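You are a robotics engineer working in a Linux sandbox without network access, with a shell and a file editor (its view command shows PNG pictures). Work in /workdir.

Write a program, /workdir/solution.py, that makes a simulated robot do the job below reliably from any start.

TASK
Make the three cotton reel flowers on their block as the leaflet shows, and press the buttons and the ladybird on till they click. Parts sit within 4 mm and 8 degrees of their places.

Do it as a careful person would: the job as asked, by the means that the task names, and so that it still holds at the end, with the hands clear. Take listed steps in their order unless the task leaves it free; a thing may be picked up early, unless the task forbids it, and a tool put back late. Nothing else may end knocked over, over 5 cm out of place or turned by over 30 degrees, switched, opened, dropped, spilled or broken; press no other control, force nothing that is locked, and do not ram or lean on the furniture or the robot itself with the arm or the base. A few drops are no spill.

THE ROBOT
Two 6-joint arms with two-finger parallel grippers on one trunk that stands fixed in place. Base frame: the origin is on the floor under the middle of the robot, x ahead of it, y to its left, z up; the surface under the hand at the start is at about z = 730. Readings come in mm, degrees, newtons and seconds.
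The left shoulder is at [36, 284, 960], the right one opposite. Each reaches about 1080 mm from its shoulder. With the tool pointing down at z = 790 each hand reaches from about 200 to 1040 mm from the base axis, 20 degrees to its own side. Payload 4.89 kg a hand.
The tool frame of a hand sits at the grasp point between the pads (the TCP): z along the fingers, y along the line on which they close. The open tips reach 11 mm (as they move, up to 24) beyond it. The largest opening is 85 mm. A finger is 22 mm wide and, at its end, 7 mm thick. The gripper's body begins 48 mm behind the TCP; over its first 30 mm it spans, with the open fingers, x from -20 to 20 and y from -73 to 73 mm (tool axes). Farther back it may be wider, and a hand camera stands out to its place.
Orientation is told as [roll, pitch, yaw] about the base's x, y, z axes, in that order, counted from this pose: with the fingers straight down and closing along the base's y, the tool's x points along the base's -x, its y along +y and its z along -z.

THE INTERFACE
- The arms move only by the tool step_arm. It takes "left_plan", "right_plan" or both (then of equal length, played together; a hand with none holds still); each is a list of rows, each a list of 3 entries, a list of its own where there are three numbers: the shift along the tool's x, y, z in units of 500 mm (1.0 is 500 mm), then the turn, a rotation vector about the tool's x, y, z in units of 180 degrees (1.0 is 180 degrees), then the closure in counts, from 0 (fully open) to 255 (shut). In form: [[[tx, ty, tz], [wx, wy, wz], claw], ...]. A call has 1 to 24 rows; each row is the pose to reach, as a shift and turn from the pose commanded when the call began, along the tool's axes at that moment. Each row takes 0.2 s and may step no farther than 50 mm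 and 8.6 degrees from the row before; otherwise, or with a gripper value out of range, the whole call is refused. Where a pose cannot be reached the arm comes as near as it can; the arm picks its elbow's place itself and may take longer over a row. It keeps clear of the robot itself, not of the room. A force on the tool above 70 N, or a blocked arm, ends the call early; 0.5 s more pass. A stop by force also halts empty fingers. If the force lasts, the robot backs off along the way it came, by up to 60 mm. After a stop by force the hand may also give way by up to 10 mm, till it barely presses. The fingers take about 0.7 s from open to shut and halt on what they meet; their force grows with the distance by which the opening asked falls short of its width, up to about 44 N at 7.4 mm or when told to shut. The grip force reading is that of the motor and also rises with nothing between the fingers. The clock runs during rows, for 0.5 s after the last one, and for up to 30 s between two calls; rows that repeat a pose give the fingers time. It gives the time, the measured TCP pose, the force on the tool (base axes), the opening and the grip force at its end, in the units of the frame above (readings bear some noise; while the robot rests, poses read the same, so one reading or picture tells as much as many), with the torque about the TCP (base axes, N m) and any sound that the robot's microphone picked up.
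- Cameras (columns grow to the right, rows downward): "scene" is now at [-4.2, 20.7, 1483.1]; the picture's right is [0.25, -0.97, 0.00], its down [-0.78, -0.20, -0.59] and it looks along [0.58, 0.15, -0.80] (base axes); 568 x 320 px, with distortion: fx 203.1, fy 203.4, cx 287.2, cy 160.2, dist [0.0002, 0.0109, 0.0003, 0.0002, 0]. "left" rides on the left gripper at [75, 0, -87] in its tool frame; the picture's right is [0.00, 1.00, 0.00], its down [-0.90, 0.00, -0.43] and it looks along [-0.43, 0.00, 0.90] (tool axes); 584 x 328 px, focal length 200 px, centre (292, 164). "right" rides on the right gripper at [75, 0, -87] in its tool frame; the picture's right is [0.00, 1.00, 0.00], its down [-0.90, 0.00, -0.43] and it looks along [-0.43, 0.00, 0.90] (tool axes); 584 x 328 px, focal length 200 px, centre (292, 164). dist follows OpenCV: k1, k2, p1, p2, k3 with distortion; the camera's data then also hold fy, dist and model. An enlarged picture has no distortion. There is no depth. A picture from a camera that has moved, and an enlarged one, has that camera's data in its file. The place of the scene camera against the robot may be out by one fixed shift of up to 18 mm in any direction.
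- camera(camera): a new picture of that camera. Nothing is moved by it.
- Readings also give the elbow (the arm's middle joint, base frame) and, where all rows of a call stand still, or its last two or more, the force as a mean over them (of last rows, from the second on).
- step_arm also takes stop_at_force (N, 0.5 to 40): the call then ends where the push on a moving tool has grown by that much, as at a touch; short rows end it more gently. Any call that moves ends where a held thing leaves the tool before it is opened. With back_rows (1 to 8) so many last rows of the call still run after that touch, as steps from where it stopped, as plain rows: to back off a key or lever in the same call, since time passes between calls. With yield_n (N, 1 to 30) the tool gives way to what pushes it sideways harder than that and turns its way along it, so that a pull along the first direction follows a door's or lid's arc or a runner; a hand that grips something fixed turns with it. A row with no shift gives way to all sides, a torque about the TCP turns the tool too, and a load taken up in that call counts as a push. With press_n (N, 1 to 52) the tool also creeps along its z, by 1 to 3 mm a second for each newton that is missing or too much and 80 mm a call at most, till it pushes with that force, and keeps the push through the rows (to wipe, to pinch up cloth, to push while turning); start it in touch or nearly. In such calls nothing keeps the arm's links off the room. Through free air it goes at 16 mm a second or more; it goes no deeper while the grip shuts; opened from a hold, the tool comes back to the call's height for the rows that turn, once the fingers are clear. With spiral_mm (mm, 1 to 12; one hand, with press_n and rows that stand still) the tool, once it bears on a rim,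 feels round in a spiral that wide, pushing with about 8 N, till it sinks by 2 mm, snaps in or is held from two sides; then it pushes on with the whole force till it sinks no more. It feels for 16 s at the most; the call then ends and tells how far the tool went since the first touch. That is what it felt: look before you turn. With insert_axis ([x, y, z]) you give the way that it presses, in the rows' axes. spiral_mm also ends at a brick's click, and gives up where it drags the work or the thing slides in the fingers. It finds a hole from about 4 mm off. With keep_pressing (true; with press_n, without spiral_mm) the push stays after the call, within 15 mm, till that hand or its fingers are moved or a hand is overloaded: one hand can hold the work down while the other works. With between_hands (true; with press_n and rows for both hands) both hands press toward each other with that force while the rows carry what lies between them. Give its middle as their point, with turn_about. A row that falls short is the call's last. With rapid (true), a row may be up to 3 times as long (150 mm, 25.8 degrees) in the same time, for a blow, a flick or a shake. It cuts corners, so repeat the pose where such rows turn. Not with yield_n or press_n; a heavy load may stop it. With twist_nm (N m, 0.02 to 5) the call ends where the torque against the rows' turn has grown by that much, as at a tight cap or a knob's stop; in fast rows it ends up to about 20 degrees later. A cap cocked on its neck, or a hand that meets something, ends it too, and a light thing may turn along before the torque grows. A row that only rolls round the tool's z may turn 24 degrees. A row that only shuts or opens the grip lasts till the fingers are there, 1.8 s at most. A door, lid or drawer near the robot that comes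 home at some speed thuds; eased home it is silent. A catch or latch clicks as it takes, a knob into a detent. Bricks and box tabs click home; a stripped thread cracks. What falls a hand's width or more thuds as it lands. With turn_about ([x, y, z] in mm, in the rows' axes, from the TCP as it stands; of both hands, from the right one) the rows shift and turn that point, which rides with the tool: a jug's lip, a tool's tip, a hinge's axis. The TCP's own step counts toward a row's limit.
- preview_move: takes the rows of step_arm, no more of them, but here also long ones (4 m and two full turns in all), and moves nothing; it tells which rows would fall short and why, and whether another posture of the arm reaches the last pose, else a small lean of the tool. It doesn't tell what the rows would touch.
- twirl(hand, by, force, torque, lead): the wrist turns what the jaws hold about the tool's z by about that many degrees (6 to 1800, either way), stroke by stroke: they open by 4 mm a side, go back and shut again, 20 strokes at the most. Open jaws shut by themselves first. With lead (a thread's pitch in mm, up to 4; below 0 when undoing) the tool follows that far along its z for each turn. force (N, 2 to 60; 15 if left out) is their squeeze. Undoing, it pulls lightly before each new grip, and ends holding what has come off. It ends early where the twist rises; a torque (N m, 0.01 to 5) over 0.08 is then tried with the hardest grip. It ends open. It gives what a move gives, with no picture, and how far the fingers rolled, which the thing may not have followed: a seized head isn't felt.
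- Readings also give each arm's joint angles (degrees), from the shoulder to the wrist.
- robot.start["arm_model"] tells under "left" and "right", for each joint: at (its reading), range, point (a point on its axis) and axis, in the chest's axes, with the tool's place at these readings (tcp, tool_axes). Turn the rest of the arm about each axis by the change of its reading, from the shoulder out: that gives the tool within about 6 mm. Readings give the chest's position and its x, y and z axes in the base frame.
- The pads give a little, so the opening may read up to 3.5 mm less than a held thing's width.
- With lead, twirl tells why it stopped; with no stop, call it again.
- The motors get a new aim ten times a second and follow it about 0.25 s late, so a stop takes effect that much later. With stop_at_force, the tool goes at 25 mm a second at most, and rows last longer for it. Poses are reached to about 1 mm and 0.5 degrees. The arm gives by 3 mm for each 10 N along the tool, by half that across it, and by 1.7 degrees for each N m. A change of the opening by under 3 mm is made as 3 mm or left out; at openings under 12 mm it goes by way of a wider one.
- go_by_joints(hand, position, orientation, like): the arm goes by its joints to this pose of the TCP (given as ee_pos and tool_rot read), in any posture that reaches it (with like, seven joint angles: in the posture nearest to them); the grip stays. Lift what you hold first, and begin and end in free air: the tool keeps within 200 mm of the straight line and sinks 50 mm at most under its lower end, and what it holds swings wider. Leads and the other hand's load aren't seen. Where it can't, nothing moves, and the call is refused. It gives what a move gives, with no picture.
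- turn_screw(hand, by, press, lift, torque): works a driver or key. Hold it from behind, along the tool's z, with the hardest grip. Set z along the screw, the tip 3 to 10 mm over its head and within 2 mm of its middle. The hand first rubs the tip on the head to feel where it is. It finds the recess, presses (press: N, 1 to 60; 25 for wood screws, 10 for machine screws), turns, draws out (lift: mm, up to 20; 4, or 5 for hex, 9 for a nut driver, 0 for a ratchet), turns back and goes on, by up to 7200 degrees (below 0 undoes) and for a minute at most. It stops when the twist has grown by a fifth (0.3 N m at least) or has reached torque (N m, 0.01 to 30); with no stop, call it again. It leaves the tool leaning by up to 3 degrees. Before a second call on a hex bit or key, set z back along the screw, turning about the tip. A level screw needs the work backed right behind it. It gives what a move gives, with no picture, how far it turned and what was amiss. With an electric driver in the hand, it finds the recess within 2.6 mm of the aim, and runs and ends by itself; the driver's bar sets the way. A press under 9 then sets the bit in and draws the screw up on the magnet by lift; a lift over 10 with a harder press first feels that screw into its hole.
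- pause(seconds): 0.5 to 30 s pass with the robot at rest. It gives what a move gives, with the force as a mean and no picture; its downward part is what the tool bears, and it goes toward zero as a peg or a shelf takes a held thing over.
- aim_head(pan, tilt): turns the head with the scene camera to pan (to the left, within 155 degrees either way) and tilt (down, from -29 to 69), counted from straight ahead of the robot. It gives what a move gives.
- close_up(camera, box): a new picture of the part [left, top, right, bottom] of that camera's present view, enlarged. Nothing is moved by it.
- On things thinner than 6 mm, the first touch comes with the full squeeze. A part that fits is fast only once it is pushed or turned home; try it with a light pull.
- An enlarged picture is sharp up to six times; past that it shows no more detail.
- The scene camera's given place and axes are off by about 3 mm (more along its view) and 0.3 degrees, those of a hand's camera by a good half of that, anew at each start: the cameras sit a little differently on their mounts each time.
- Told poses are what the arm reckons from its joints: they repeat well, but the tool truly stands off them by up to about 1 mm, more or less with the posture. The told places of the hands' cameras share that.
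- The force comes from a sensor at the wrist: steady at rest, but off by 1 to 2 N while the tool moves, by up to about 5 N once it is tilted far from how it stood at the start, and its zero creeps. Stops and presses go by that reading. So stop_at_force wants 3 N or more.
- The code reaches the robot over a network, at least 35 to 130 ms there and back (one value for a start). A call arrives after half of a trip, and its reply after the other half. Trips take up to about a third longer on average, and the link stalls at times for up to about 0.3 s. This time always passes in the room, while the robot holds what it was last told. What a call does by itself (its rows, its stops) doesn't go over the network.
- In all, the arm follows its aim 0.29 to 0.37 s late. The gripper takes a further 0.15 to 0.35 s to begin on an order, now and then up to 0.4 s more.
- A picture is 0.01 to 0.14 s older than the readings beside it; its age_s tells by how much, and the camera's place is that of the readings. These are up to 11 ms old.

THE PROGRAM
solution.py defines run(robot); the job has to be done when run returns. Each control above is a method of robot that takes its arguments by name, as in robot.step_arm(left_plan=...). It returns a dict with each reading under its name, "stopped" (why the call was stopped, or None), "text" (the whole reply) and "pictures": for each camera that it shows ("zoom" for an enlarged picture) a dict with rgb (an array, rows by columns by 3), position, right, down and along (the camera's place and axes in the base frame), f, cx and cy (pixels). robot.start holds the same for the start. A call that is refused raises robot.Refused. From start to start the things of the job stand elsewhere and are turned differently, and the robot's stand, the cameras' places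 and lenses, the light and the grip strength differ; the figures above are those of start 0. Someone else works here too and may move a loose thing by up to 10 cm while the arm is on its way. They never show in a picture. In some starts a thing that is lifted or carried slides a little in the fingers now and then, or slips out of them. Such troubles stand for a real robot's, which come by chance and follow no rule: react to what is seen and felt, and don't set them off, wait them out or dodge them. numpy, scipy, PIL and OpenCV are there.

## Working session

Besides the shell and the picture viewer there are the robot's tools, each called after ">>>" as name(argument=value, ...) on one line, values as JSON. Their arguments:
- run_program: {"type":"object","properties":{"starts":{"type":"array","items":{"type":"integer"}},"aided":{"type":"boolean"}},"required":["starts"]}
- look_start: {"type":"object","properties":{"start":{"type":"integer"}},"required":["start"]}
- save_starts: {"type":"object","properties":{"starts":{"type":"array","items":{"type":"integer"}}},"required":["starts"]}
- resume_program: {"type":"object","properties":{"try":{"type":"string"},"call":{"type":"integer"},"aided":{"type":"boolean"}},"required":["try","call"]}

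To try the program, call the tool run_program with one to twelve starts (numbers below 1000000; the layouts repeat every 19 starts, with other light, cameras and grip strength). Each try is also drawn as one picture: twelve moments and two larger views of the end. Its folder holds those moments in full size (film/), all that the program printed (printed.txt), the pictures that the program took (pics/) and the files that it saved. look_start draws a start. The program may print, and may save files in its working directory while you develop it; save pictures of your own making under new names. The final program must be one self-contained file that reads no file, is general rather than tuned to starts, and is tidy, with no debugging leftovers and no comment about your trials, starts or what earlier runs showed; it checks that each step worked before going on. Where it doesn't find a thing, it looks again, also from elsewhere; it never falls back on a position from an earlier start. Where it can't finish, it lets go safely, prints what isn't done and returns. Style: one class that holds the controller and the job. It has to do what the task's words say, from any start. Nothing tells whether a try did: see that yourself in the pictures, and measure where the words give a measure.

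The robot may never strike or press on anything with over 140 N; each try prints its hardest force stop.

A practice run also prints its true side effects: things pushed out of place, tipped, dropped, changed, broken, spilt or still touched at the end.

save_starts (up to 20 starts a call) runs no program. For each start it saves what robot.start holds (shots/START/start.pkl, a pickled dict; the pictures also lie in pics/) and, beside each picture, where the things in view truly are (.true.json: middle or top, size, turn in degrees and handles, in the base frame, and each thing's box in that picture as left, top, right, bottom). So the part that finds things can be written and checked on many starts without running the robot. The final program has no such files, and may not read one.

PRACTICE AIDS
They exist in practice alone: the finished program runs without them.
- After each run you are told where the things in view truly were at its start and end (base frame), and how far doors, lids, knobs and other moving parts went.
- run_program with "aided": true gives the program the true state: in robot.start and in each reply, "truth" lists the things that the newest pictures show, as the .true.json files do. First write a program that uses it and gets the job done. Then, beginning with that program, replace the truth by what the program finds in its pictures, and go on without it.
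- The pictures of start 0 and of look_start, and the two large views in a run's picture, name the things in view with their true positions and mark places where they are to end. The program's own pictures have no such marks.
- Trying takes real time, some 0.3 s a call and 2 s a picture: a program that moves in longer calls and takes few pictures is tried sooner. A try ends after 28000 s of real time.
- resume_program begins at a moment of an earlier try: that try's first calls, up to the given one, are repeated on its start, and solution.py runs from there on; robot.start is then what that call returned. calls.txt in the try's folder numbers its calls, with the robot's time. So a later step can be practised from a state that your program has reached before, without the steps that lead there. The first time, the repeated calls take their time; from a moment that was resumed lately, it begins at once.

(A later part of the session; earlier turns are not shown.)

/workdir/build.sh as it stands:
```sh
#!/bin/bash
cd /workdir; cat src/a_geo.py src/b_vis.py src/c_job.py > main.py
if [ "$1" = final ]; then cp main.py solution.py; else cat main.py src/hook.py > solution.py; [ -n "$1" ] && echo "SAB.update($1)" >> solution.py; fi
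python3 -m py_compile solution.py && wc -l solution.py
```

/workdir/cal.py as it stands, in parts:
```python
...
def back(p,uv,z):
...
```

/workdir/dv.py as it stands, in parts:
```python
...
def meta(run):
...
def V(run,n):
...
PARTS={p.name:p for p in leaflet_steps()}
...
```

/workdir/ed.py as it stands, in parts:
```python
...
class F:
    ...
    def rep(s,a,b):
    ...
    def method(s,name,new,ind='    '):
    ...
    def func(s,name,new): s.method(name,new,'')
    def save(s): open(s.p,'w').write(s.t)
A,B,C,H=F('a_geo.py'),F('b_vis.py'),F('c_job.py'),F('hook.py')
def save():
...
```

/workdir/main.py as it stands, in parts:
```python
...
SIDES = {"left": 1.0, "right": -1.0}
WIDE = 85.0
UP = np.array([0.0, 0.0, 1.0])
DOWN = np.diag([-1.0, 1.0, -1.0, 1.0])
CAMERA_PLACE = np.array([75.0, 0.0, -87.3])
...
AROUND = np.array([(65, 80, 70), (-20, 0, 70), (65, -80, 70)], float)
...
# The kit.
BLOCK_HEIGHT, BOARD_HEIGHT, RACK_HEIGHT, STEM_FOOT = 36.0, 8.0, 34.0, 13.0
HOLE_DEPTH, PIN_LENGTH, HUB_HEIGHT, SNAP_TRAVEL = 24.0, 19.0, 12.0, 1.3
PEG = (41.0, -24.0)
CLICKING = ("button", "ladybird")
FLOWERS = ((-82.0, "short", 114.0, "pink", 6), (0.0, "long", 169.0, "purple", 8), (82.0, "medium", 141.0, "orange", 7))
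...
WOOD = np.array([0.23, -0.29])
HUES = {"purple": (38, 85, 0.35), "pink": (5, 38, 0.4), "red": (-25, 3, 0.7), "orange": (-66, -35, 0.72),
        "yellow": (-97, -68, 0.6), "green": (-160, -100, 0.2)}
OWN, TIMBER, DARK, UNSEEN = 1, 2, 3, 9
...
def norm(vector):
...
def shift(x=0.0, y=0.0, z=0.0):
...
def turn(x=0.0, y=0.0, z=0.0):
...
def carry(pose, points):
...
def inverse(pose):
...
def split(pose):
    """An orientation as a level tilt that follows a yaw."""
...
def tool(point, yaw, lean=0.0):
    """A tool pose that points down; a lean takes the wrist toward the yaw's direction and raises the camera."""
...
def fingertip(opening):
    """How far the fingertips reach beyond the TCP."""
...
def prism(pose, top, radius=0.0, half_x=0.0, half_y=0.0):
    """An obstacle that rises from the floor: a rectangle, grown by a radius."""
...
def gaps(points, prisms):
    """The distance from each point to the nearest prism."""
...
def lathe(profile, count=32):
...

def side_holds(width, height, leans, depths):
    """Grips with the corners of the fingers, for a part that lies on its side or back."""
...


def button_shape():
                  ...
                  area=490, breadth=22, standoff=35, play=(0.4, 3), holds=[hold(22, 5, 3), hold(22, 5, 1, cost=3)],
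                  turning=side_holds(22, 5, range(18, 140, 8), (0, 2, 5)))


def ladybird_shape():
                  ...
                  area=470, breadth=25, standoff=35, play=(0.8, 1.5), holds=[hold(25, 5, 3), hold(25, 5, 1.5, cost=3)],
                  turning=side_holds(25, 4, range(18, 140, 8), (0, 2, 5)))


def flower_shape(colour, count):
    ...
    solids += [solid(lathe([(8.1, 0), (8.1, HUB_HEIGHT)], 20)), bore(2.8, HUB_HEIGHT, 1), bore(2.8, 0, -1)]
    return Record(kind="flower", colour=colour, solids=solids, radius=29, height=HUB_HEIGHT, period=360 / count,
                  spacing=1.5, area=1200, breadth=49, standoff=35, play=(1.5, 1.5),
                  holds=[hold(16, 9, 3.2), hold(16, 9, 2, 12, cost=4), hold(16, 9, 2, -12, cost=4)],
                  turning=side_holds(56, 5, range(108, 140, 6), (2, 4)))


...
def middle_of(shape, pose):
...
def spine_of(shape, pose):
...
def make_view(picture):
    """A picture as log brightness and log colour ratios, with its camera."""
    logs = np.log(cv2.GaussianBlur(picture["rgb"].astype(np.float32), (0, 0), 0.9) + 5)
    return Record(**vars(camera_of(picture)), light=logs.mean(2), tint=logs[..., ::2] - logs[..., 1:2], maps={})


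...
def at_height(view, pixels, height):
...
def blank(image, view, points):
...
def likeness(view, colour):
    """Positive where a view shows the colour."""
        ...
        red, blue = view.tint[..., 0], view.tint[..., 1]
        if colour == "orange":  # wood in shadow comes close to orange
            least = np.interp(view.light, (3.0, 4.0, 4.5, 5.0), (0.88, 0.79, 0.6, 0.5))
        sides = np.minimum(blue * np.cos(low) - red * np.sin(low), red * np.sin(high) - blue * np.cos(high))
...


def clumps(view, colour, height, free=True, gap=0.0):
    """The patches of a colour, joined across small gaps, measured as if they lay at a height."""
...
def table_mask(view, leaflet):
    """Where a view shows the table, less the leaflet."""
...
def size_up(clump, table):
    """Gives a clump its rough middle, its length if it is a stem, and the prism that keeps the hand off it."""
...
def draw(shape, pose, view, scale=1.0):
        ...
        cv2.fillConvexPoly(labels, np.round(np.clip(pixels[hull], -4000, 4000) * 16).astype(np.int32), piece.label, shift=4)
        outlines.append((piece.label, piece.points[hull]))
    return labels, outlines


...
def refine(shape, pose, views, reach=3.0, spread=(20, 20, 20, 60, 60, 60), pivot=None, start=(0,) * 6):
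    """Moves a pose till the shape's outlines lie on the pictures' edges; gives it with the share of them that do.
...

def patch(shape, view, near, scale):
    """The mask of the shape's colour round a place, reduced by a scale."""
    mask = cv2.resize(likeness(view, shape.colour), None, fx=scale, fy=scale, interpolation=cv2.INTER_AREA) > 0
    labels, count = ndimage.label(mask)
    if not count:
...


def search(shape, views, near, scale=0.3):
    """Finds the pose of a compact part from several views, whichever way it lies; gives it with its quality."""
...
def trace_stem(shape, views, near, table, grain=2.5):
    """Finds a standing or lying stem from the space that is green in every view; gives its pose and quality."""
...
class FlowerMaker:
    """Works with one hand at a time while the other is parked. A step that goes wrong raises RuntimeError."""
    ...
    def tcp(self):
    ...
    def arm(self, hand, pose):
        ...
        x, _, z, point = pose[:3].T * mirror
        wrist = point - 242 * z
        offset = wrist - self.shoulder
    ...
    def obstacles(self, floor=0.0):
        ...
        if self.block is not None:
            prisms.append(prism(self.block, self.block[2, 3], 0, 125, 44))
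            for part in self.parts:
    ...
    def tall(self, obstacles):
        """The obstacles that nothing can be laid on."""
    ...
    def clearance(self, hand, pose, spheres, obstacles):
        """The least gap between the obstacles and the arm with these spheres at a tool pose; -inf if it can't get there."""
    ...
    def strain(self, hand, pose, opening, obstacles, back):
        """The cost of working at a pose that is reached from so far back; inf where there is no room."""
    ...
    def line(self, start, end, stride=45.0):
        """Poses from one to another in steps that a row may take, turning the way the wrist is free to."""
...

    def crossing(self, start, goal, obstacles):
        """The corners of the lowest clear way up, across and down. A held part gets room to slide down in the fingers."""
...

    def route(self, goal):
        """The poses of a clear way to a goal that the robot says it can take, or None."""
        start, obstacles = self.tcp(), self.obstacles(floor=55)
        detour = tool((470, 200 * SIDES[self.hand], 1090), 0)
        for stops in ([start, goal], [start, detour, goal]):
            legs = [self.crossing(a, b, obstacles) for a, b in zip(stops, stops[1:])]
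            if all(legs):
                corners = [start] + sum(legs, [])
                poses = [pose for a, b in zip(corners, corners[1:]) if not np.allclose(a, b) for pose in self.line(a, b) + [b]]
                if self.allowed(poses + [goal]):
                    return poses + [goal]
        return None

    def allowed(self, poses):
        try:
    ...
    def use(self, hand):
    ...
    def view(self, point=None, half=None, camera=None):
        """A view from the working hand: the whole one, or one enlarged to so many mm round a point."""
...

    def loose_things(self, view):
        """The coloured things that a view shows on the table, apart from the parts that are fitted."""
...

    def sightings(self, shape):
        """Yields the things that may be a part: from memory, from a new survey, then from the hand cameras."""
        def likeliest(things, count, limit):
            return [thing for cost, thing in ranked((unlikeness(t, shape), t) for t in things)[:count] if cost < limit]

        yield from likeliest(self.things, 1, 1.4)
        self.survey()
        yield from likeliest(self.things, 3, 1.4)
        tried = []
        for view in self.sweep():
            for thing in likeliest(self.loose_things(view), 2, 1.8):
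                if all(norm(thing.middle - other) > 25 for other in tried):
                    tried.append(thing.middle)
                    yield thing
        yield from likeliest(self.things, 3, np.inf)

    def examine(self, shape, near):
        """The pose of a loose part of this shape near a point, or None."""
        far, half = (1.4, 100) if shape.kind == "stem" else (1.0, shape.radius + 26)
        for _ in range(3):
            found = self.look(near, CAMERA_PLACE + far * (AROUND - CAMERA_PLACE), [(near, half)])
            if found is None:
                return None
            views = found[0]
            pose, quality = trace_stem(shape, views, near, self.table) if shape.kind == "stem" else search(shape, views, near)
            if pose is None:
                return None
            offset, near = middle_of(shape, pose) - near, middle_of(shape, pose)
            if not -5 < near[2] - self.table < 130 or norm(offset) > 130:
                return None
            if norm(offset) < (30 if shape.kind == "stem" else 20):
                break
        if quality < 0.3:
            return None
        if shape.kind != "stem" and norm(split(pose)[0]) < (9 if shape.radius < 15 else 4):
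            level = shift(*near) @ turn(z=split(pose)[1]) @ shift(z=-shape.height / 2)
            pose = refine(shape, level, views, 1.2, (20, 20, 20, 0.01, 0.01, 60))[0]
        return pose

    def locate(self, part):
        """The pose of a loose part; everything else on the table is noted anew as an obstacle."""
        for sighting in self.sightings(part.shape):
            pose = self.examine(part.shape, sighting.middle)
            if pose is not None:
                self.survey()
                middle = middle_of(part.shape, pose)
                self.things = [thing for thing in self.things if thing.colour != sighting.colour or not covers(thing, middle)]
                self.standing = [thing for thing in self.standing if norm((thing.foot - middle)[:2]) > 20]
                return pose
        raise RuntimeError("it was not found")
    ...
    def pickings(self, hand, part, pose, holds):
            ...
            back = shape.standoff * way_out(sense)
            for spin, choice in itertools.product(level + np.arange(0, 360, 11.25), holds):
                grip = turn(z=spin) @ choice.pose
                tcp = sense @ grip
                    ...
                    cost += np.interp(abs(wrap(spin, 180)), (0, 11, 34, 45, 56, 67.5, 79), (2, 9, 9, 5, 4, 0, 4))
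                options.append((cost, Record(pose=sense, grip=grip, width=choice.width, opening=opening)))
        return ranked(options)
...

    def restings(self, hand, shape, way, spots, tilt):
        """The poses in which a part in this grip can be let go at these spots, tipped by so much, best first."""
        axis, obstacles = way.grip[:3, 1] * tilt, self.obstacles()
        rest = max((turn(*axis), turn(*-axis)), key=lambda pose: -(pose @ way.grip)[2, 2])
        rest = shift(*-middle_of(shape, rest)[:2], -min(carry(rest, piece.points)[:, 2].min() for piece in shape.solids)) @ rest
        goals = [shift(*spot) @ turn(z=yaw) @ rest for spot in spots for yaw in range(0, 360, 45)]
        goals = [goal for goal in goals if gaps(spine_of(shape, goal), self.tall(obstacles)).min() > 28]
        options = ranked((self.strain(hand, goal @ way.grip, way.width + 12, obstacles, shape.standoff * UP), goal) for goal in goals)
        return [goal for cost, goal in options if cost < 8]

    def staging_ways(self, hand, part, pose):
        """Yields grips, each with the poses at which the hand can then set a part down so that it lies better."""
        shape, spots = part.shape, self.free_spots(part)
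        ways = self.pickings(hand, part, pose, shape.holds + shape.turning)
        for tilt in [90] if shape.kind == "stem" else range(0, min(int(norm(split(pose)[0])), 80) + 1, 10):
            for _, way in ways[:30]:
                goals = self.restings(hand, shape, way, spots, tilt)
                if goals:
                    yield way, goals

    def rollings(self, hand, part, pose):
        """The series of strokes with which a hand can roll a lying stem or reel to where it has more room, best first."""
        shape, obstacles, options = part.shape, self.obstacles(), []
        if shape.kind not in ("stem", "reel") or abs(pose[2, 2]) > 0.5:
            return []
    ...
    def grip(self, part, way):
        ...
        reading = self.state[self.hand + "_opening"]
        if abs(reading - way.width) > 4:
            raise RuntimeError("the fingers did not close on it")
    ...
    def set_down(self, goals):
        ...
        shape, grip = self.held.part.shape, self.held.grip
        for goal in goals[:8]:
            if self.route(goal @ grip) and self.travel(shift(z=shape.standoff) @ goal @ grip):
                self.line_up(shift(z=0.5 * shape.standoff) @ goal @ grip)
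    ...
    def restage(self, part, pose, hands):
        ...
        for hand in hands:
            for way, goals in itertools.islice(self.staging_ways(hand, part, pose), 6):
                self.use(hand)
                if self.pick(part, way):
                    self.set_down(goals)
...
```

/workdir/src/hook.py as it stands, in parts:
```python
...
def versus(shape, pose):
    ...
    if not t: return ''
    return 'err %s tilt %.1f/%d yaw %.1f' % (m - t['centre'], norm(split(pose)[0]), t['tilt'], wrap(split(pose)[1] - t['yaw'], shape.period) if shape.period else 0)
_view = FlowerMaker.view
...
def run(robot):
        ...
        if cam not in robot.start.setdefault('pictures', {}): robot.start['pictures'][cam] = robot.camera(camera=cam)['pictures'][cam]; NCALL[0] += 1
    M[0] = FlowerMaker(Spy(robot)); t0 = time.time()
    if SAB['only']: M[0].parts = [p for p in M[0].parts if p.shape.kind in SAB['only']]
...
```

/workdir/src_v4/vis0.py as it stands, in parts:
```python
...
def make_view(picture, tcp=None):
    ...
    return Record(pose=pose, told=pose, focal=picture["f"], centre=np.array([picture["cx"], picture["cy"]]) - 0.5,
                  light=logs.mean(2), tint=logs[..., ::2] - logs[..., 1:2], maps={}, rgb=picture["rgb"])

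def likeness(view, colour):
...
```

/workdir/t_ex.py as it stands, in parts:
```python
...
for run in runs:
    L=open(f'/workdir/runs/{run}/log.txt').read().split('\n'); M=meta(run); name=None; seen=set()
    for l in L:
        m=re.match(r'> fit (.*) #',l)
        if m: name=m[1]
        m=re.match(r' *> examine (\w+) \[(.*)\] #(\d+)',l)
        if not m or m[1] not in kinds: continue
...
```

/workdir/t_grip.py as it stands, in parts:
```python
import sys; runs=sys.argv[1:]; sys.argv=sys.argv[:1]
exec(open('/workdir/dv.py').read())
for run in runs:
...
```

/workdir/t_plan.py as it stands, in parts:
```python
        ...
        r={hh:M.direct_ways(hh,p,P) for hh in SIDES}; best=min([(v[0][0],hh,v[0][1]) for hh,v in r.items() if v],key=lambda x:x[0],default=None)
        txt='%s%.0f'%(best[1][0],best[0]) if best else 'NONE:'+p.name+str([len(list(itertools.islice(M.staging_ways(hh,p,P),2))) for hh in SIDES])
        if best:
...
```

```bash
cd /workdir && cp main.py main_old.py && cat > /tmp/e5.py <<'EOF'
import sys; sys.path.insert(0,'/workdir')
from ed import *
# colours
A.rep('"orange": (-66, -35, 0.72),\n        "yellow": (-97, -68, 0.6)','"orange": (-65, -35, 0.6),\n        "yellow": (-97, -64, 0.6)')
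B.rep('''        if colour == "orange":  # wood in shadow comes close to orange
            least = np.interp(view.light, (3.0, 4.0, 4.5, 5.0), (0.88, 0.79, 0.6, 0.5))''','''        if colour in ("orange", "yellow"):  # wood in shadow comes close to these
            least += np.interp(view.light, (3.0, 4.0, 4.5, 5.0), (0.28, 0.19, 0, -0.1))''')
# hidden regions
B.rep('''tint=logs[..., ::2] - logs[..., 1:2], maps={})''','''tint=logs[..., ::2] - logs[..., 1:2], maps={},
                  open=np.ones(logs.shape[:2], np.uint8))''')
B.rep('''    """A picture as log brightness and log colour ratios, with its camera."""''','''    """A picture as log brightness and log colour ratios, with its camera and a mask of where its sight is open."""''')
B.rep('''        outlines.append((piece.label, piece.points[hull]))
''','''        outlines.append((piece.label, piece.points[hull]))
    labels[cv2.resize(view.open, labels.shape[::-1], interpolation=cv2.INTER_NEAREST) == 0] = UNSEEN
''')
B.rep('''    mask = cv2.resize(likeness(view, shape.colour), None, fx=scale, fy=scale, interpolation=cv2.INTER_AREA) > 0
''','''    mask = cv2.resize(likeness(view, shape.colour) * view.open, None, fx=scale, fy=scale, interpolation=cv2.INTER_AREA) > 0
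''')
B.rep('''def patch(shape''','''def screen(view, block, fitted, shape, near):
    """Closes a view's sight where the block or a fitted part may hide a loose part, or be taken for it."""
    eye, box = view.pose[:3, 3], np.array(list(itertools.product((-1, 1), (-1, 1), (0, -1)))) * BLOCK
    points = carry(inverse(block), [eye, near]) + UP * BLOCK[2] / 2
    if not ((points > BLOCK * (1, 1, 0.5)).all(0) | (points < -BLOCK).all(0)).any():
        blank(view.open, view, carry(block, box))
    for part in fitted:
        seat = block @ part.seat
        if part.shape.colour == shape.colour or norm(middle_of(part.shape, seat) - eye) < norm(near - eye):
            for piece in part.shape.solids:
                blank(view.open, view, carry(seat, piece.points * (1.1, 1.1, 1)))


def patch(shape''')
A.rep('''BLOCK_HEIGHT, BOARD_HEIGHT, RACK_HEIGHT, STEM_FOOT = 36.0, 8.0, 34.0, 13.0
''','''BLOCK_HEIGHT, BOARD_HEIGHT, RACK_HEIGHT, STEM_FOOT = 36.0, 8.0, 34.0, 13.0
BLOCK = np.array([125.0, 44.0, BLOCK_HEIGHT])  # half length, half width, height
''')
C.rep('prism(self.block, self.block[2, 3], 0, 125, 44)','prism(self.block, self.block[2, 3], 0, *BLOCK[:2])')
save()
EOF
python3 /tmp/e5.py && ./build.sh && cat > t_cmp.py <<'EOF'
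# offline: examine-type fits on stored views, errors against truth. usage: t_cmp.py main.py kinds runs...
import sys,re; src=sys.argv[1]; kinds=sys.argv[2].split(','); runs=sys.argv[3:]; sys.argv=sys.argv[:1]
exec(open('/workdir/dv.py').read().replace('main.py',src))
E=[]
for run in runs:
    L=open(f'/workdir/runs/{run}/log.txt').read().split('\n'); M=meta(run); name=None; seen=set()
    for l in L:
        m=re.match(r'> fit (.*) #',l)
        if m: name=m[1]
        m=re.match(r' *> examine (\w+) \[(.*)\] #(\d+)',l)
        if not m or m[1] not in kinds: continue
        ns=[x['n'] for x in M if x['call']>int(m[3]) and x['stack'][-1]=='examine'][:3]
        if len(ns)<3 or ns[-1]-ns[0]>2: continue
        shape=PARTS[name].shape; near=np.array(m[2].split(),float); key=(shape.kind,tuple((near//25).astype(int)))
        if key in seen: continue
        seen.add(key); views=[V(run,n) for n in ns]
        T=[t for v in views for t in v.m['truth'] if shape.kind in t['name'] and norm(np.array(t['centre'])-near)<45]
        if not T: continue
        if 'screen' in globals():
            order=list(PARTS.values()); blk=views[0].m['block']; allT=[t for v in views for t in v.m['truth']]
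            fitted=[p for p in order[:order.index(PARTS[name])]]
            for v in views: screen(v,blk,fitted,shape,near)
        pose,q=search(shape,views,near)
        if pose is None: print(run,name,'none'); continue
        c=carry(pose,(0,-1.4*(shape.kind=='ladybird'),shape.height/2)); t=min(T,key=lambda t:norm(c-t['centre'])); e=norm(c-t['centre']); dt=norm(split(pose)[0])-t['tilt']
        if shape.kind=='reel': dt=min(abs(dt),abs(180-norm(split(pose)[0])-t['tilt']))
        E.append((q,e,abs(dt)))
        if q<.5 or e>2 or abs(dt)>6: print(run[4:],name[:14],ns[0],'q %.2f'%q,(c-t['centre']).round(1),'tilt %.1f/%d'%(norm(split(pose)[0]),t['tilt']),flush=True)
print(src,len(E),'mean q,e,dt',np.mean(E,0),'median',np.median(E,0))
EOF
(timeout 560 python3 t_cmp.py main_old.py button 033_start67 033_start66 033_start61 033_start57 033_start44 031_start41 > o1.txt 2>&1 &) ; timeout 560 python3 t_cmp.py main.py button 033_start67 033_start66 033_start61 033_start57 033_start44 031_start41; sleep 5; cat o1.txt
```

```text
1849 solution.py
start61 button on the  354 q 0.46 [ 0.3  0.6 -0.4] tilt 88.1/90
main.py 28 mean q,e,dt [0.74 0.81 2.01] median [0.76 0.74 1.82]
start67 button on the  589 q 0.42 [ 0.  -0.2  3.7] tilt 28.5/0
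start66 button on the  258 q 0.43 [ 0.7 -0.4  0.9] tilt 83.0/83
start61 button on the  354 q 0.50 [ 0.3  0.6 -0.4] tilt 88.1/90
main_old.py 28 mean q,e,dt [0.72 0.93 2.69] median [0.77 0.82 1.61]
```

```bash
cd /workdir && cat > /tmp/e6.py <<'EOF'
import sys; sys.path.insert(0,'/workdir')
from ed import *
A.func('hold','''
def hold(width, height, depth, lean=0.0, side=0.0, cost=0.0, spins=None, slack=4.0):
    """A grip in the part's frame that puts its axis, at a height, so deep behind the fingertips. It may be
    taken at any spin about the axis, or only at the given ones; the fingers stop within the slack of the width."""
    pose = tool((0, 0, height), 0, lean) @ shift(x=-side, z=depth - fingertip(width))
    return Record(pose=pose, width=width, lean=lean, cost=cost, spins=spins, slack=slack)
''')
A.func('side_holds','''
def side_holds(width, height, leans, depths, **more):
    """Grips with the corners of the fingers, for a part that lies on its side or back."""
    return [hold(width, height, depth, sign * lean, side, 3 + 6 / (1 + depth) + abs(side) / 5, **more)
            for lean in leans for sign in (1, -1) for depth in depths for side in (-5, 0, 5)]
''')
A.rep('turning=side_holds(22, 5, range(18, 140, 8), (0, 2, 5)))','turning=side_holds(22, 5, [*range(18, 140, 8), 160, 180], (0, 2, 5)))')
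A.rep('turning=side_holds(25, 4, range(18, 140, 8), (0, 2, 5)))','turning=side_holds(25, 4, [*range(18, 140, 8), 160, 180], (0, 2, 5)))')
A.rep('''    return Record(kind="flower", colour=colour,''','''    tips = 90 + np.arange(0, 359, 360 / count / (1 + count % 2))
    return Record(kind="flower", colour=colour,''')
A.rep('turning=side_holds(56, 5, range(108, 140, 6), (2, 4)))','turning=side_holds(58, 5, [*range(0, 151, 10), 180], (2, 4), spins=tips, slack=24))')
C.rep('''            for spin, choice in itertools.product(level + np.arange(0, 360, 11.25), holds):
''','''            any_spin = level + np.arange(0, 360, 11.25)
            for choice, spin in ((h, s) for h in holds for s in (any_spin if h.spins is None else h.spins)):
''')
C.rep('Record(pose=sense, grip=grip, width=choice.width, opening=opening)','Record(pose=sense, grip=grip, width=choice.width, slack=choice.slack, opening=opening)')
C.rep('abs(reading - way.width) > 4:','abs(reading - way.width) > way.slack:')
C.method('restings','''
    def restings(self, hand, shape, way, spots, tilt):
        """The poses in which a part in this grip can be let go at these spots, tipped by so much, best first."""
        axis, obstacles, options = way.grip[:3, 1] * tilt, self.obstacles(), []
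        rest = max((turn(*axis), turn(*-axis)), key=lambda pose: -(pose @ way.grip)[2, 2])
        rest = shift(*-middle_of(shape, rest)[:2], -min(carry(rest, piece.points)[:, 2].min() for piece in shape.solids)) @ rest
        for goal in (shift(*spot) @ turn(z=yaw) @ rest for spot in spots for yaw in range(0, 360, 45)):
            cost = self.strain(hand, goal @ way.grip, way.width + 12, obstacles, shape.standoff * UP)
            cost += max(-SIDES[hand] * carry(goal @ way.grip, (0, 0, -WRIST))[1] - 150, 0) / 50  # near the other arm
            if cost < 8 and gaps(spine_of(shape, goal), self.tall(obstacles)).min() > 28:
                options.append((cost, goal))
        return [goal for _, goal in ranked(options)]
''')
C.rep('wrist = point - 242 * z','wrist = point - WRIST * z')
A.rep('WIDE = 85.0\n','WIDE, WRIST = 85.0, 242.0\n')
C.method('staging_ways','''
    def staging_ways(self, hand, part, pose):
        """Yields grips, each with the poses at which the hand can then set a part down where there is more room:
        upright, or so that it falls upright, or else as it lies."""
        shape, spots, now = part.shape, self.free_spots(part), norm(split(pose)[0])
        holds = shape.holds + shape.turning
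        groups = [[choice for choice in holds if abs(choice.lean) == lean] for lean in {abs(choice.lean) for choice in holds}]
        ways = ranked(option for group in groups for option in self.pickings(hand, part, pose, group)[:4])
        for tilt in [90] if shape.kind == "stem" else [*range(0, min(int(now), 80) + 1, 10), now]:
            for _, way in ways:
                goals = self.restings(hand, shape, way, spots, tilt)
                if goals:
                    yield way, goals[:8]
''')
C.rep('''            for way, goals in itertools.islice(self.staging_ways(hand, part, pose), 6):
                self.use(hand)
                if self.pick(part, way):''','''            for way, goals in itertools.islice(self.staging_ways(hand, part, pose), 15):
                self.use(hand)
                if any(self.route(goal @ way.grip) for goal in goals) and self.pick(part, way):''')
C.rep('        for goal in goals[:8]:\n','        for goal in goals:\n')
C.rep('''        """The series of strokes with which a hand can roll a lying stem or reel to where it has more room, best first."""''','''        """The series of strokes with which a hand can roll a part on its side to where it has more room, best first."""''')
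C.rep('''if shape.kind not in ("stem", "reel") or abs(pose[2, 2]) > 0.5:''','''if shape.kind == "flower" or abs(pose[2, 2]) > 0.5:''')
# sightings
C.method('loose_things','''
    def on_block(self, clump):
        if self.block is None or clump.colour == "green":
            return False
        return (abs(carry(inverse(self.block), at_height(clump.view, clump.pixel, self.block[2, 3] + 8))) < BLOCK).all()

    def loose_things(self, view, only=None):
        """The coloured things that a view shows on the table and the block, apart from the parts that are fitted.
        Things of only one colour are also found close to the fitted parts of other colours."""
        free, things = table_mask(view, self.leaflet), []
        for part in self.parts:
            if part.placed and only in (None, part.shape.colour):
                radius = part.shape.radius + 9
                blank(free, view, carry(self.block @ part.seat, lathe([(radius, -4), (radius, part.shape.height + 4)])))
        for colour, raised in itertools.product([only] if only else HUES, (False, True)):
            floor = self.table + BLOCK_HEIGHT * raised
            for clump in clumps(view, colour, floor + 14, free, 4.0):
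                leaf = colour == "green" and max(clump.box[1]) < 50
                if clump.vivid > 0.19 and clump.area > 120 and not leaf and self.on_block(clump) == raised:
                    things.append(size_up(clump, floor))
        return things
''')
C.method('sightings','''
    def sightings(self, shape):
        """Yields the things that may be a part: from memory, from a new survey, then from the hand cameras."""
        def likeliest(things, count, limit):
            for cost, thing in ranked((unlikeness(thing, shape), thing) for thing in things)[:count]:
                if cost < limit and all(norm(thing.middle - other) > 25 for other in tried):
                    tried.append(thing.middle)
                    yield thing

        tried = []
        yield from likeliest(self.things, 1, 1.4)
        tried, overview = [], self.overview()
        self.survey(overview)
        yield from likeliest(self.things, 3, 1.4)
        for view in itertools.chain([overview], self.sweep()):
            yield from likeliest(self.loose_things(view, shape.colour), 3, 1.8)
        yield from likeliest(self.loose_things(overview, shape.colour), 3, np.inf)
''')
C.method('examine','''
    def examine(self, shape, near):
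        """The pose of a loose part of this shape near a point, or None. It looks again if that is not quite where it is."""
        far, half, close = (1.4, 100, 30) if shape.kind == "stem" else (1.0, shape.radius + 26, 20)
        fits = []
        for _ in range(3):
            found = self.look(near, CAMERA_PLACE + far * (AROUND - CAMERA_PLACE), [(near, half)])
            if found is None:
                break
            views = found[0]
            if shape.kind == "stem":
                pose, quality = trace_stem(shape, views, near, self.table)
            else:
                for view in views:
                    screen(view, self.block, [part for part in self.parts if part.placed], shape, near)
                pose, quality = search(shape, views, near)
            if pose is None:
                break
            offset, near = norm(middle_of(shape, pose) - near), middle_of(shape, pose)
            if not -5 < near[2] - self.table < 130 or offset > 130:
                break
            if quality > 0.3:
                fits.append((quality + 0.2 * (offset < close), pose, views))
            if offset < close:
                break
        if not fits:
            return None
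        _, pose, views = max(fits, key=lambda fit: fit[0])
        if shape.kind != "stem" and norm(split(pose)[0]) < (9 if shape.radius < 15 else 4):
            level = shift(*middle_of(shape, pose)) @ turn(z=split(pose)[1]) @ shift(z=-shape.height / 2)
            pose = refine(shape, level, views, 1.2, (20, 20, 20, 0.01, 0.01, 60))[0]
        return pose
''')
# low carry
C.method('crossing','''
    def clear_poses(self, start, end, obstacles):
        """The poses of a straight way, up to the first that lacks room. A held part gets room to slide down."""
        bulk, sag = self.bulk(), shift(z=-15 if self.held else 0)
        poses = [start] + self.line(start, end, 20)
        return list(itertools.takewhile(lambda pose: self.clearance(self.hand, sag @ pose, bulk, obstacles) > 12, poses))

    def crossing(self, start, goal, obstacles):
        """The corners of the lowest clear way up, across and down."""
        for height in np.arange(min(start[2, 3], goal[2, 3]), 1250, 20):
            way = [shift(z=max(height - pose[2, 3], 0)) @ pose for pose in (start, goal)]
            if len(self.clear_poses(*way, obstacles)) > len(self.line(*way, 20)):
                return way + [goal]
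        return None

    def skimming(self, start, goal):
        """The corners of a low way toward a higher goal, as far as it is clear, so that a part has not far to fall."""
        obstacles, options = self.obstacles(floor=30), [(-3.0, [start])]
        for lift in np.arange(0, min(goal[2, 3] - start[2, 3] - 30, 70), 10):
            first = shift(z=lift) @ start
            poses = self.clear_poses(first, shift(z=first[2, 3] - goal[2, 3]) @ goal, obstacles)[:-2]
            options += [(lift / 8 - norm((last - first)[:2, 3]) / 20, [start, first, last]) for last in poses[-1:]]
        return ranked(options)[0][1]
''')
C.method('route','''
    def route(self, goal):
        """The poses of a clear way to a goal that the robot says it can take, or None."""
        start, obstacles = self.tcp(), self.obstacles(floor=30 if self.held else 55)
        detour = tool((470, 200 * SIDES[self.hand], 1090), 0)
        for first, stops in [(self.skimming(start, goal), [goal])] * bool(self.held) + [([start], [goal]), ([start], [detour, goal])]:
            legs = [self.crossing(a, b, obstacles) for a, b in zip(first[-1:] + stops, stops)]
            if all(legs):
                corners = first + sum(legs, [])
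                poses = [pose for a, b in zip(corners, corners[1:]) if not np.allclose(a, b) for pose in self.line(a, b) + [b]]
                if self.allowed(poses + [goal]):
                    return poses + [goal]
        return None
''')
H.rep("    M[0] = FlowerMaker(Spy(robot))","    M[0] = FlowerMaker(Spy(robot))")
save()
EOF
python3 /tmp/e6.py && ./build.sh && timeout 300 python3 t_plan.py 0 "range(2,5)"
```

```text
1891 solution.py
2 r5 l0 l0 l0 l0 NONE:purple reel[2, 0] l0 r1 l0 l0 l0 r0 r0 15s
3 r8 l0 l0 l0 l9 l2 l0 r1 l0 l0 r0 r0 l0 12s
4 r13 l0 l0 l0 l0 l6 l0 r5 l0 l0 l0 NONE:button on the purple flower[2, 2] l3 18s
```

```bash
cd /workdir && ls && cat build.sh && wc -l src/*.py && ls runs | tail -20
```

```text
__pycache__
all_truth.txt
build.sh
cal.py
cal0.pkl
cal2.py
cal3.py
dev0.py
dev1.py
dv.py
ed.py
exp
fit_button.pkl
fit_cotton.pkl
fit_orange tin.pkl
fit_tin.pkl
g2.py
geo.py
lg.sh
main.py
main_old.py
mont.py
o1.txt
o2.txt
pics
runs
shots
solution.py
src
src_v1
src_v2
src_v3
src_v4
start0
t_cmp.py
t_col.py
t_ex.py
t_fit.py
t_grip.py
t_leaf.py
t_leaves.py
t_or.py
t_plan.py
t_shape.py
t_sur.py
vlib.py
#!/bin/bash
cd /workdir; cat src/a_geo.py src/b_vis.py src/c_job.py > main.py
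if [ "$1" = final ]; then cp main.py solution.py; else cat main.py src/hook.py > solution.py; [ -n "$1" ] && echo "SAB.update($1)" >> solution.py; fi
python3 -m py_compile solution.py && wc -l solution.py
   295 src/a_geo.py
   475 src/b_vis.py
   968 src/c_job.py
    70 src/collect.py
   160 src/core0.py
   153 src/hook.py
    36 src/t1.py
   166 src/vis0.py
    86 src/vis1.py
    82 src/vis2.py
  2491 total
031_start40
031_start41
031_start42
031_start44
031_start45
031_start51
031_start52
031_start53
031_start55
031_start56
032_start39
033_start44
033_start57
033_start59
033_start61
033_start62
033_start65
033_start66
033_start67
034_start9
```

```bash
cd /workdir && cat src/a_geo.py
```

```text
"""Builds the three cotton reel flowers on their block, in the order of the leaflet.

Lengths are in mm and angles in degrees. A pose is a 4 x 4 matrix in the base frame. A part's frame has its
origin in the middle of its underside and z along its axis; the block's frame lies in the middle of its top.
"""
import itertools
from types import SimpleNamespace as Record

import cv2
import numpy as np
from scipy import ndimage
from scipy.optimize import least_squares
from scipy.spatial.transform import Rotation

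# The robot.
SIDES = {"left": 1.0, "right": -1.0}
WIDE, WRIST = 85.0, 242.0
UP = np.array([0.0, 0.0, 1.0])
DOWN = np.diag([-1.0, 1.0, -1.0, 1.0])
CAMERA_PLACE = np.array([75.0, 0.0, -87.3])
CAMERA_TILT = -25.463

# Where a thing lies in the tool's frame while it is looked at, with an empty and with a full hand.
AROUND = np.array([(65, 80, 70), (-20, 0, 70), (65, -80, 70)], float)
PAST = np.array([(35, 78, 70), (35, -78, 70)], float)
ASIDE = np.array([(95, 55, 70), (20, 85, 70)], float)
OVERHEAD = np.array([(20, 0, 70)], float)

# The kit.
BLOCK_HEIGHT, BOARD_HEIGHT, RACK_HEIGHT, STEM_FOOT = 36.0, 8.0, 34.0, 13.0
BLOCK = np.array([125.0, 44.0, BLOCK_HEIGHT])  # half length, half width, height
HOLE_DEPTH, PIN_LENGTH, HUB_HEIGHT, SNAP_TRAVEL = 24.0, 19.0, 12.0, 1.3
PEG = (41.0, -24.0)
CLICKING = ("button", "ladybird")
FLOWERS = ((-82.0, "short", 114.0, "pink", 6), (0.0, "long", 169.0, "purple", 8), (82.0, "medium", 141.0, "orange", 7))
LEAVES = np.array([(f[0] + x, y, 0) for f in FLOWERS for x, y in ((-17.6, 21.1), (15.7, 22.8), (-13.4, -23.8))])
LEAFLET = np.array([(0, -210, 0), (0, 210, 0), (135, 210, 265), (135, -210, 265)], float)
TABLE_TOP = np.array([(x, y, 10) for x in (-350, 240) for y in (-520, 650)], float)
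FAR_WALL, LEFT_WALL, WALL_TOP = 206.0, 595.0, 3000.0
HEADROOM = 210.0  # below this height over the table, the fingers may meet a stem
BOARD = np.array([(x, y, BOARD_HEIGHT) for x, y in ((-140, -100), (-140, 100), (140, 100), (140, -100))])

# Colours are points (log red/green, log blue/green); each hue is a range of directions and a least distance.
WOOD = np.array([0.23, -0.29])
HUES = {"purple": (38, 85, 0.35), "pink": (5, 38, 0.4), "red": (-25, 3, 0.7), "orange": (-65, -35, 0.6),
        "yellow": (-97, -64, 0.6), "green": (-160, -100, 0.2)}
OWN, TIMBER, DARK, UNSEEN = 1, 2, 3, 9
BLEED = 0.25  # how far a picture may well show a colour beyond its true edge


# ---------------------------------------------------------------- geometry

def norm(vector):
    return np.linalg.norm(vector, axis=-1)


def unit(vector):
    return vector / np.maximum(norm(vector), 1e-9)[..., None]


def shift(x=0.0, y=0.0, z=0.0):
    pose = np.eye(4)
    pose[:3, 3] = x, y, z
    return pose


def turn(x=0.0, y=0.0, z=0.0):
    pose = np.eye(4)
    pose[:3, :3] = Rotation.from_rotvec([x, y, z], degrees=True).as_matrix()
    return pose


def carry(pose, points):
    return np.asarray(points, float) @ pose[:3, :3].T + pose[:3, 3]


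def inverse(pose):
    return np.linalg.inv(pose)


def wrap(angle, period=360.0):
    return (angle + period / 2) % period - period / 2


def rotvec(pose):
    return Rotation.from_matrix(pose[:3, :3]).as_rotvec(degrees=True)


def tilt_to(axis):
    """The level rotation vector that tips the vertical over to an axis."""
    return unit(np.cross(UP, axis + 1e-7)) * np.degrees(np.arccos(np.clip(axis[2], -1, 1)))


def split(pose):
    """An orientation as a level tilt that follows a yaw."""
    tilt = tilt_to(pose[:3, 2])
    rest = turn(*-tilt) @ pose
    return tilt, np.degrees(np.arctan2(rest[1, 0], rest[0, 0]))


def upright(pose):
    return shift(*pose[:3, 3]) @ turn(z=split(pose)[1])


def tool(point, yaw, lean=0.0):
    """A tool pose that points down; a lean takes the wrist toward the yaw's direction and raises the camera."""
    return shift(*point) @ turn(z=yaw) @ turn(y=lean) @ DOWN


def ranked(options):
    """The items of (cost, item) pairs that have a finite cost, cheapest first."""
    return sorted((option for option in options if np.isfinite(option[0])), key=lambda option: option[0])


def fingertip(opening):
    """How far the fingertips reach beyond the TCP."""
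    return np.sqrt(57.15 ** 2 - (opening / 2 - 6) ** 2) - 32.85


def hand_spheres(opening):
    """The gripper with its camera as rows of x, y, z, radius in the tool's frame."""
    tip, face = fingertip(opening), opening / 2
    finger = [(x, face + y, tip, 0.7) for x in (-11, 0, 11) for y in (0, 7)]
    finger += [(x, face + 3.5, tip - z, 4.5) for x in (-7.5, 0, 7.5) for z in (4, 12, 22, 32)]
    finger += [(x, face + y, tip - z, r) for x in (-5, 5) for y, z, r in ((8, 19, 9), (12, 33, 12))]
    finger += [(x, face + y, tip - z, 15) for x in (-8, 8) for y, z in ((20, 50), (4, 52))]
    finger += [(x, y, z, 18) for x in (-6, 6) for y, z in ((face / 2 + 40, tip - 72), (56, -78), (22, -64))]
    spheres = [(x, side * y, z, r) for x, y, z, r in finger for side in (-1, 1)]
    spheres += [(0, 0, -63, 18)] + [(0, 0, z, 43) for z in (-106, -130, -160, -190)]
    spheres += [(80, 0, -98, 23), (55, 0, -100, 15)] + [(-41, 0, z, 23) for z in (-88, -104)]
    return np.array(spheres, float)


def prism(pose, top, radius=0.0, half_x=0.0, half_y=0.0):
    """An obstacle that rises from the floor: a rectangle, grown by a radius."""
    yaw = np.arctan2(pose[1, 0], pose[0, 0])
    return [pose[0, 3], pose[1, 3], np.cos(yaw), np.sin(yaw), half_x, half_y, radius, top]


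def gaps(points, prisms):
    """The distance from each point to the nearest prism."""
    x, y, cos, sin, half_x, half_y, radius, top = np.transpose(prisms)
    dx, dy = points[:, :1] - x, points[:, 1:2] - y
    aside = np.hypot(np.maximum(abs(dx * cos + dy * sin) - half_x, 0), np.maximum(abs(dy * cos - dx * sin) - half_y, 0))
    return np.hypot(np.maximum(aside - radius, 0), np.maximum(points[:, 2:] - top, 0)).min(1)


ANY_OPENING = np.unique(np.vstack([hand_spheres(opening) for opening in (0, WIDE / 2, WIDE)]), axis=0)
MOUNT = shift(*CAMERA_PLACE) @ turn(y=CAMERA_TILT) @ turn(z=90)


# ---------------------------------------------------------------- the parts

def solid(points, label=OWN, plane=None):
    """A convex piece of a part; one with a plane is hidden by the main body from behind that plane."""
    return Record(points=np.array(points, float), label=label, plane=plane)


def lathe(profile, count=32):
    angles = np.linspace(0, 2 * np.pi, count, endpoint=False)
    return np.array([(r * np.cos(a), r * np.sin(a), z) for r, z in profile for a in angles])


def facing(z, sign):
    return np.array([0, 0, sign, -sign * z], float)


def bore(radius, z, sign):
    return solid(lathe([(radius, z)], 20), DARK, facing(z, sign))


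def ball(centre, radius):
    return lathe([(radius * np.cos(a), radius * np.sin(a)) for a in np.radians(np.arange(-75, 76, 25))], 12) + centre


def hold(width, height, depth, lean=0.0, side=0.0, cost=0.0, spins=None, slack=4.0):
    """A grip in the part's frame that puts its axis, at a height, so deep behind the fingertips. It may be
    taken at any spin about the axis, or only at the given ones; the fingers stop within the slack of the width."""
    pose = tool((0, 0, height), 0, lean) @ shift(x=-side, z=depth - fingertip(width))
    return Record(pose=pose, width=width, lean=lean, cost=cost, spins=spins, slack=slack)


def side_holds(width, height, leans, depths, **more):
    """Grips with the corners of the fingers, for a part that lies on its side or back."""
    return [hold(width, height, depth, sign * lean, side, 3 + 6 / (1 + depth) + abs(side) / 5, **more)
            for lean in leans for sign in (1, -1) for depth in depths for side in (-5, 0, 5)]


def button_shape():
    solids = [solid(lathe([(11, 0), (11, 8.9), (9.7, 10.4)])), bore(2.7, 0, -1)]
    return Record(kind="button", colour="yellow", solids=solids, radius=11, height=10.5, period=0, spacing=1.0,
                  area=490, breadth=22, standoff=35, play=(0.4, 3), holds=[hold(22, 5, 3), hold(22, 5, 1, cost=3)],
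                  turning=side_holds(22, 5, [*range(18, 140, 8), 160, 180], (0, 2, 5)))


def ladybird_shape():
    profile = np.array([(12.2, 0), (12.3, 6.1), (11, 8.9), (9.05, 11.9), (4.8, 14.35)])
    head = ball((0, -10.6, 4.8), 4.6)
    head = head[norm(head[:, :2]) > np.interp(head[:, 2], profile[:, 1], profile[:, 0]) - 0.6]
    solids = [solid(lathe(profile)), solid(head, DARK, np.array([0, -0.95, 0.3, -13])), bore(2.7, 0, -1)]
    for x, y, z in ((4.9, -3.6, 13.6), (8.8, 1.6, 12.3), (4.4, 6.4, 12.95)):
        for spot in np.array([(x, y, z), (-x, y, z)]):
            normal = unit(spot + UP)
            solids.append(solid(ball(spot, 1.45), DARK, np.r_[normal, -normal @ spot]))
    return Record(kind="ladybird", colour="red", solids=solids, radius=12.5, height=14.5, period=360, spacing=1.0,
                  area=470, breadth=25, standoff=35, play=(0.8, 1.5), holds=[hold(25, 5, 3), hold(25, 5, 1.5, cost=3)],
                  turning=side_holds(25, 4, [*range(18, 140, 8), 160, 180], (0, 2, 5)))


def flower_shape(colour, count):
    widths = np.array([0.6, 0.92, 1, 0.75, 0.21]) * {6: 6.8, 7: 6.2, 8: 5.8}[count]
    petal = [(r, side * w, z) for r, w, z in zip((8, 13, 18, 24, 29), widths, (1.5, 1.4, 1.9, 3.2, 5.2)) for side in (-1, 1)]
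    solids = [solid(carry(turn(z=360 * k / count), petal)) for k in range(count)]
    solids += [solid(lathe([(8.1, 0), (8.1, HUB_HEIGHT)], 20)), bore(2.8, HUB_HEIGHT, 1), bore(2.8, 0, -1)]
    tips = 90 + np.arange(0, 359, 360 / count / (1 + count % 2))
    return Record(kind="flower", colour=colour, solids=solids, radius=29, height=HUB_HEIGHT, period=360 / count,
                  spacing=1.5, area=1200, breadth=49, standoff=35, play=(1.5, 1.5),
                  holds=[hold(16, 9, 3.2), hold(16, 9, 2, 12, cost=4), hold(16, 9, 2, -12, cost=4)],
                  turning=side_holds(58, 5, [*range(0, 151, 10), 180], (2, 4), spins=tips, slack=24))


def reel_shape(colour):
    solids = [solid(lathe([(14.6, 4), (14.6, 36)])),
              solid(lathe([(16, 36), (16, 40)]), TIMBER, facing(36, 1)), bore(4.4, 38.3, 1),
              solid(lathe([(16, 0), (16, 4)]), TIMBER, facing(4, -1)), bore(4.4, 1.7, -1)]
    holds = [hold(31, 27, depth, lean, cost=abs(lean - 58) / 6 + (13 - depth) / 4) for lean in (52, 58, 66) for depth in (13, 8)]
    turning = side_holds(31, 20, (45, 55), (8,)) + [hold(31, 30, depth, lean, cost=9 - depth / 4)
                                                    for lean in (0, 20, -20, 40, 75, 90) for depth in (8, 2)]
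    return Record(kind="reel", colour=colour, solids=solids, radius=16, height=40, period=0, spacing=1.3,
                  area=600, breadth=28, standoff=50, play=(1, 1.5), holds=holds, turning=turning)


def stem_shape(length):
    shoulder = length - PIN_LENGTH
    solids = [solid(lathe([(4, 0), (4, shoulder)], 20)),
              solid(lathe([(2.5, shoulder), (2.5, length - 1.5), (1.5, length)], 20), TIMBER, facing(shoulder, 1))]
    holds = [hold(8, length - 36, 18)] + [
        hold(8, height, depth, lean, side, 3 + 6 / (1 + depth) + abs(side) / 5 + (length - height) / 25)
        for height in np.arange(length - 35, 55, -20) for lean in (56, 64, 72) for depth in (0, 1.5) for side in (0, -5, 5)]
    turning = [hold(8, height, 1.5, lean, cost=abs(height - length / 2) / 15 + abs(lean - 90) / 10)
               for height in np.arange(2, shoulder, 12) for lean in (70, 90, 110)]
    return Record(kind="stem", colour="green", solids=solids, radius=4, height=length, period=0, spacing=1.2,
                  standoff=70, play=(0.3, 1), holds=holds, turning=turning)


def leaflet_steps():
    """The parts in the order of fitting: each with its seat on the block, how far above the seat it
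    starts to engage, and the part that shows where that is."""
    def part(name, shape, seat, entry, guide=None):
        return Record(name=name, shape=shape, seat=seat, entry=entry, guide=guide, placed=False, done=False,
                      askew=False, loose=shape.kind in CLICKING, tries=0, trims=0, tried=[])
    columns = []
    for x, size, length, colour, petals in FLOWERS:
        tip = length - HOLE_DEPTH
        stem = part(f"{size} stem", stem_shape(length), shift(x, 0, -HOLE_DEPTH), HOLE_DEPTH)
        reel = part(f"{colour} reel", reel_shape(colour), shift(x), tip, stem)
        flower = part(f"{colour} flower", flower_shape(colour, petals), shift(x, 0, tip - PIN_LENGTH), PIN_LENGTH, stem)
        stub = PIN_LENGTH - HUB_HEIGHT
        button = part(f"button on the {colour} flower", button_shape(), shift(x, 0, tip - stub), stub, flower)
        columns.append((stem, reel, flower, button))
    return [part("ladybird", ladybird_shape(), shift(*PEG), 6.0)] + [part for step in zip(*columns) for part in step]


def middle_of(shape, pose):
    return carry(pose, (0, 0, shape.height / 2))


def spine_of(shape, pose):
    return carry(pose, np.outer(np.linspace(0, shape.height, 15), UP))


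def way_out(pose):
    """The direction in which a part is lifted: along its axis if it stands, else straight up."""
    return pose[:3, 2] if pose[2, 2] > 0.7 else UP


def from_side(grip):
    return grip[2, 2] > -0.9


def rolling_strokes(centre, radius, away, camera_side, lean=15.0):
    """Pairs of tool poses between which the shut fingertips roll a cylinder away from a wall, each with the distance
    gained so far. The tips lean away from the wall, and reach over the cylinder only as far as it has made room."""
    sin, cos = np.sin(np.radians(lean)), np.cos(np.radians(lean))
    normal, slope = away * sin + UP * cos, away * cos - UP * sin
    yaw = np.degrees(np.arctan2(away[1], away[0])) + 90 * (1 + camera_side)
    strokes, gained = [], 0.0
    while gained < 35:
        overlap = min((radius * (1 + sin) + gained - 1) / cos, 19)
        point = centre + gained * away + (radius + fingertip(0)) * normal + (11 - overlap) * slope
        start = tool(point, yaw, -camera_side * lean)
        gained += overlap - 1
        strokes.append((start, shift(*(overlap - 1) * (away + slope)) @ start, gained))
    return strokes
```

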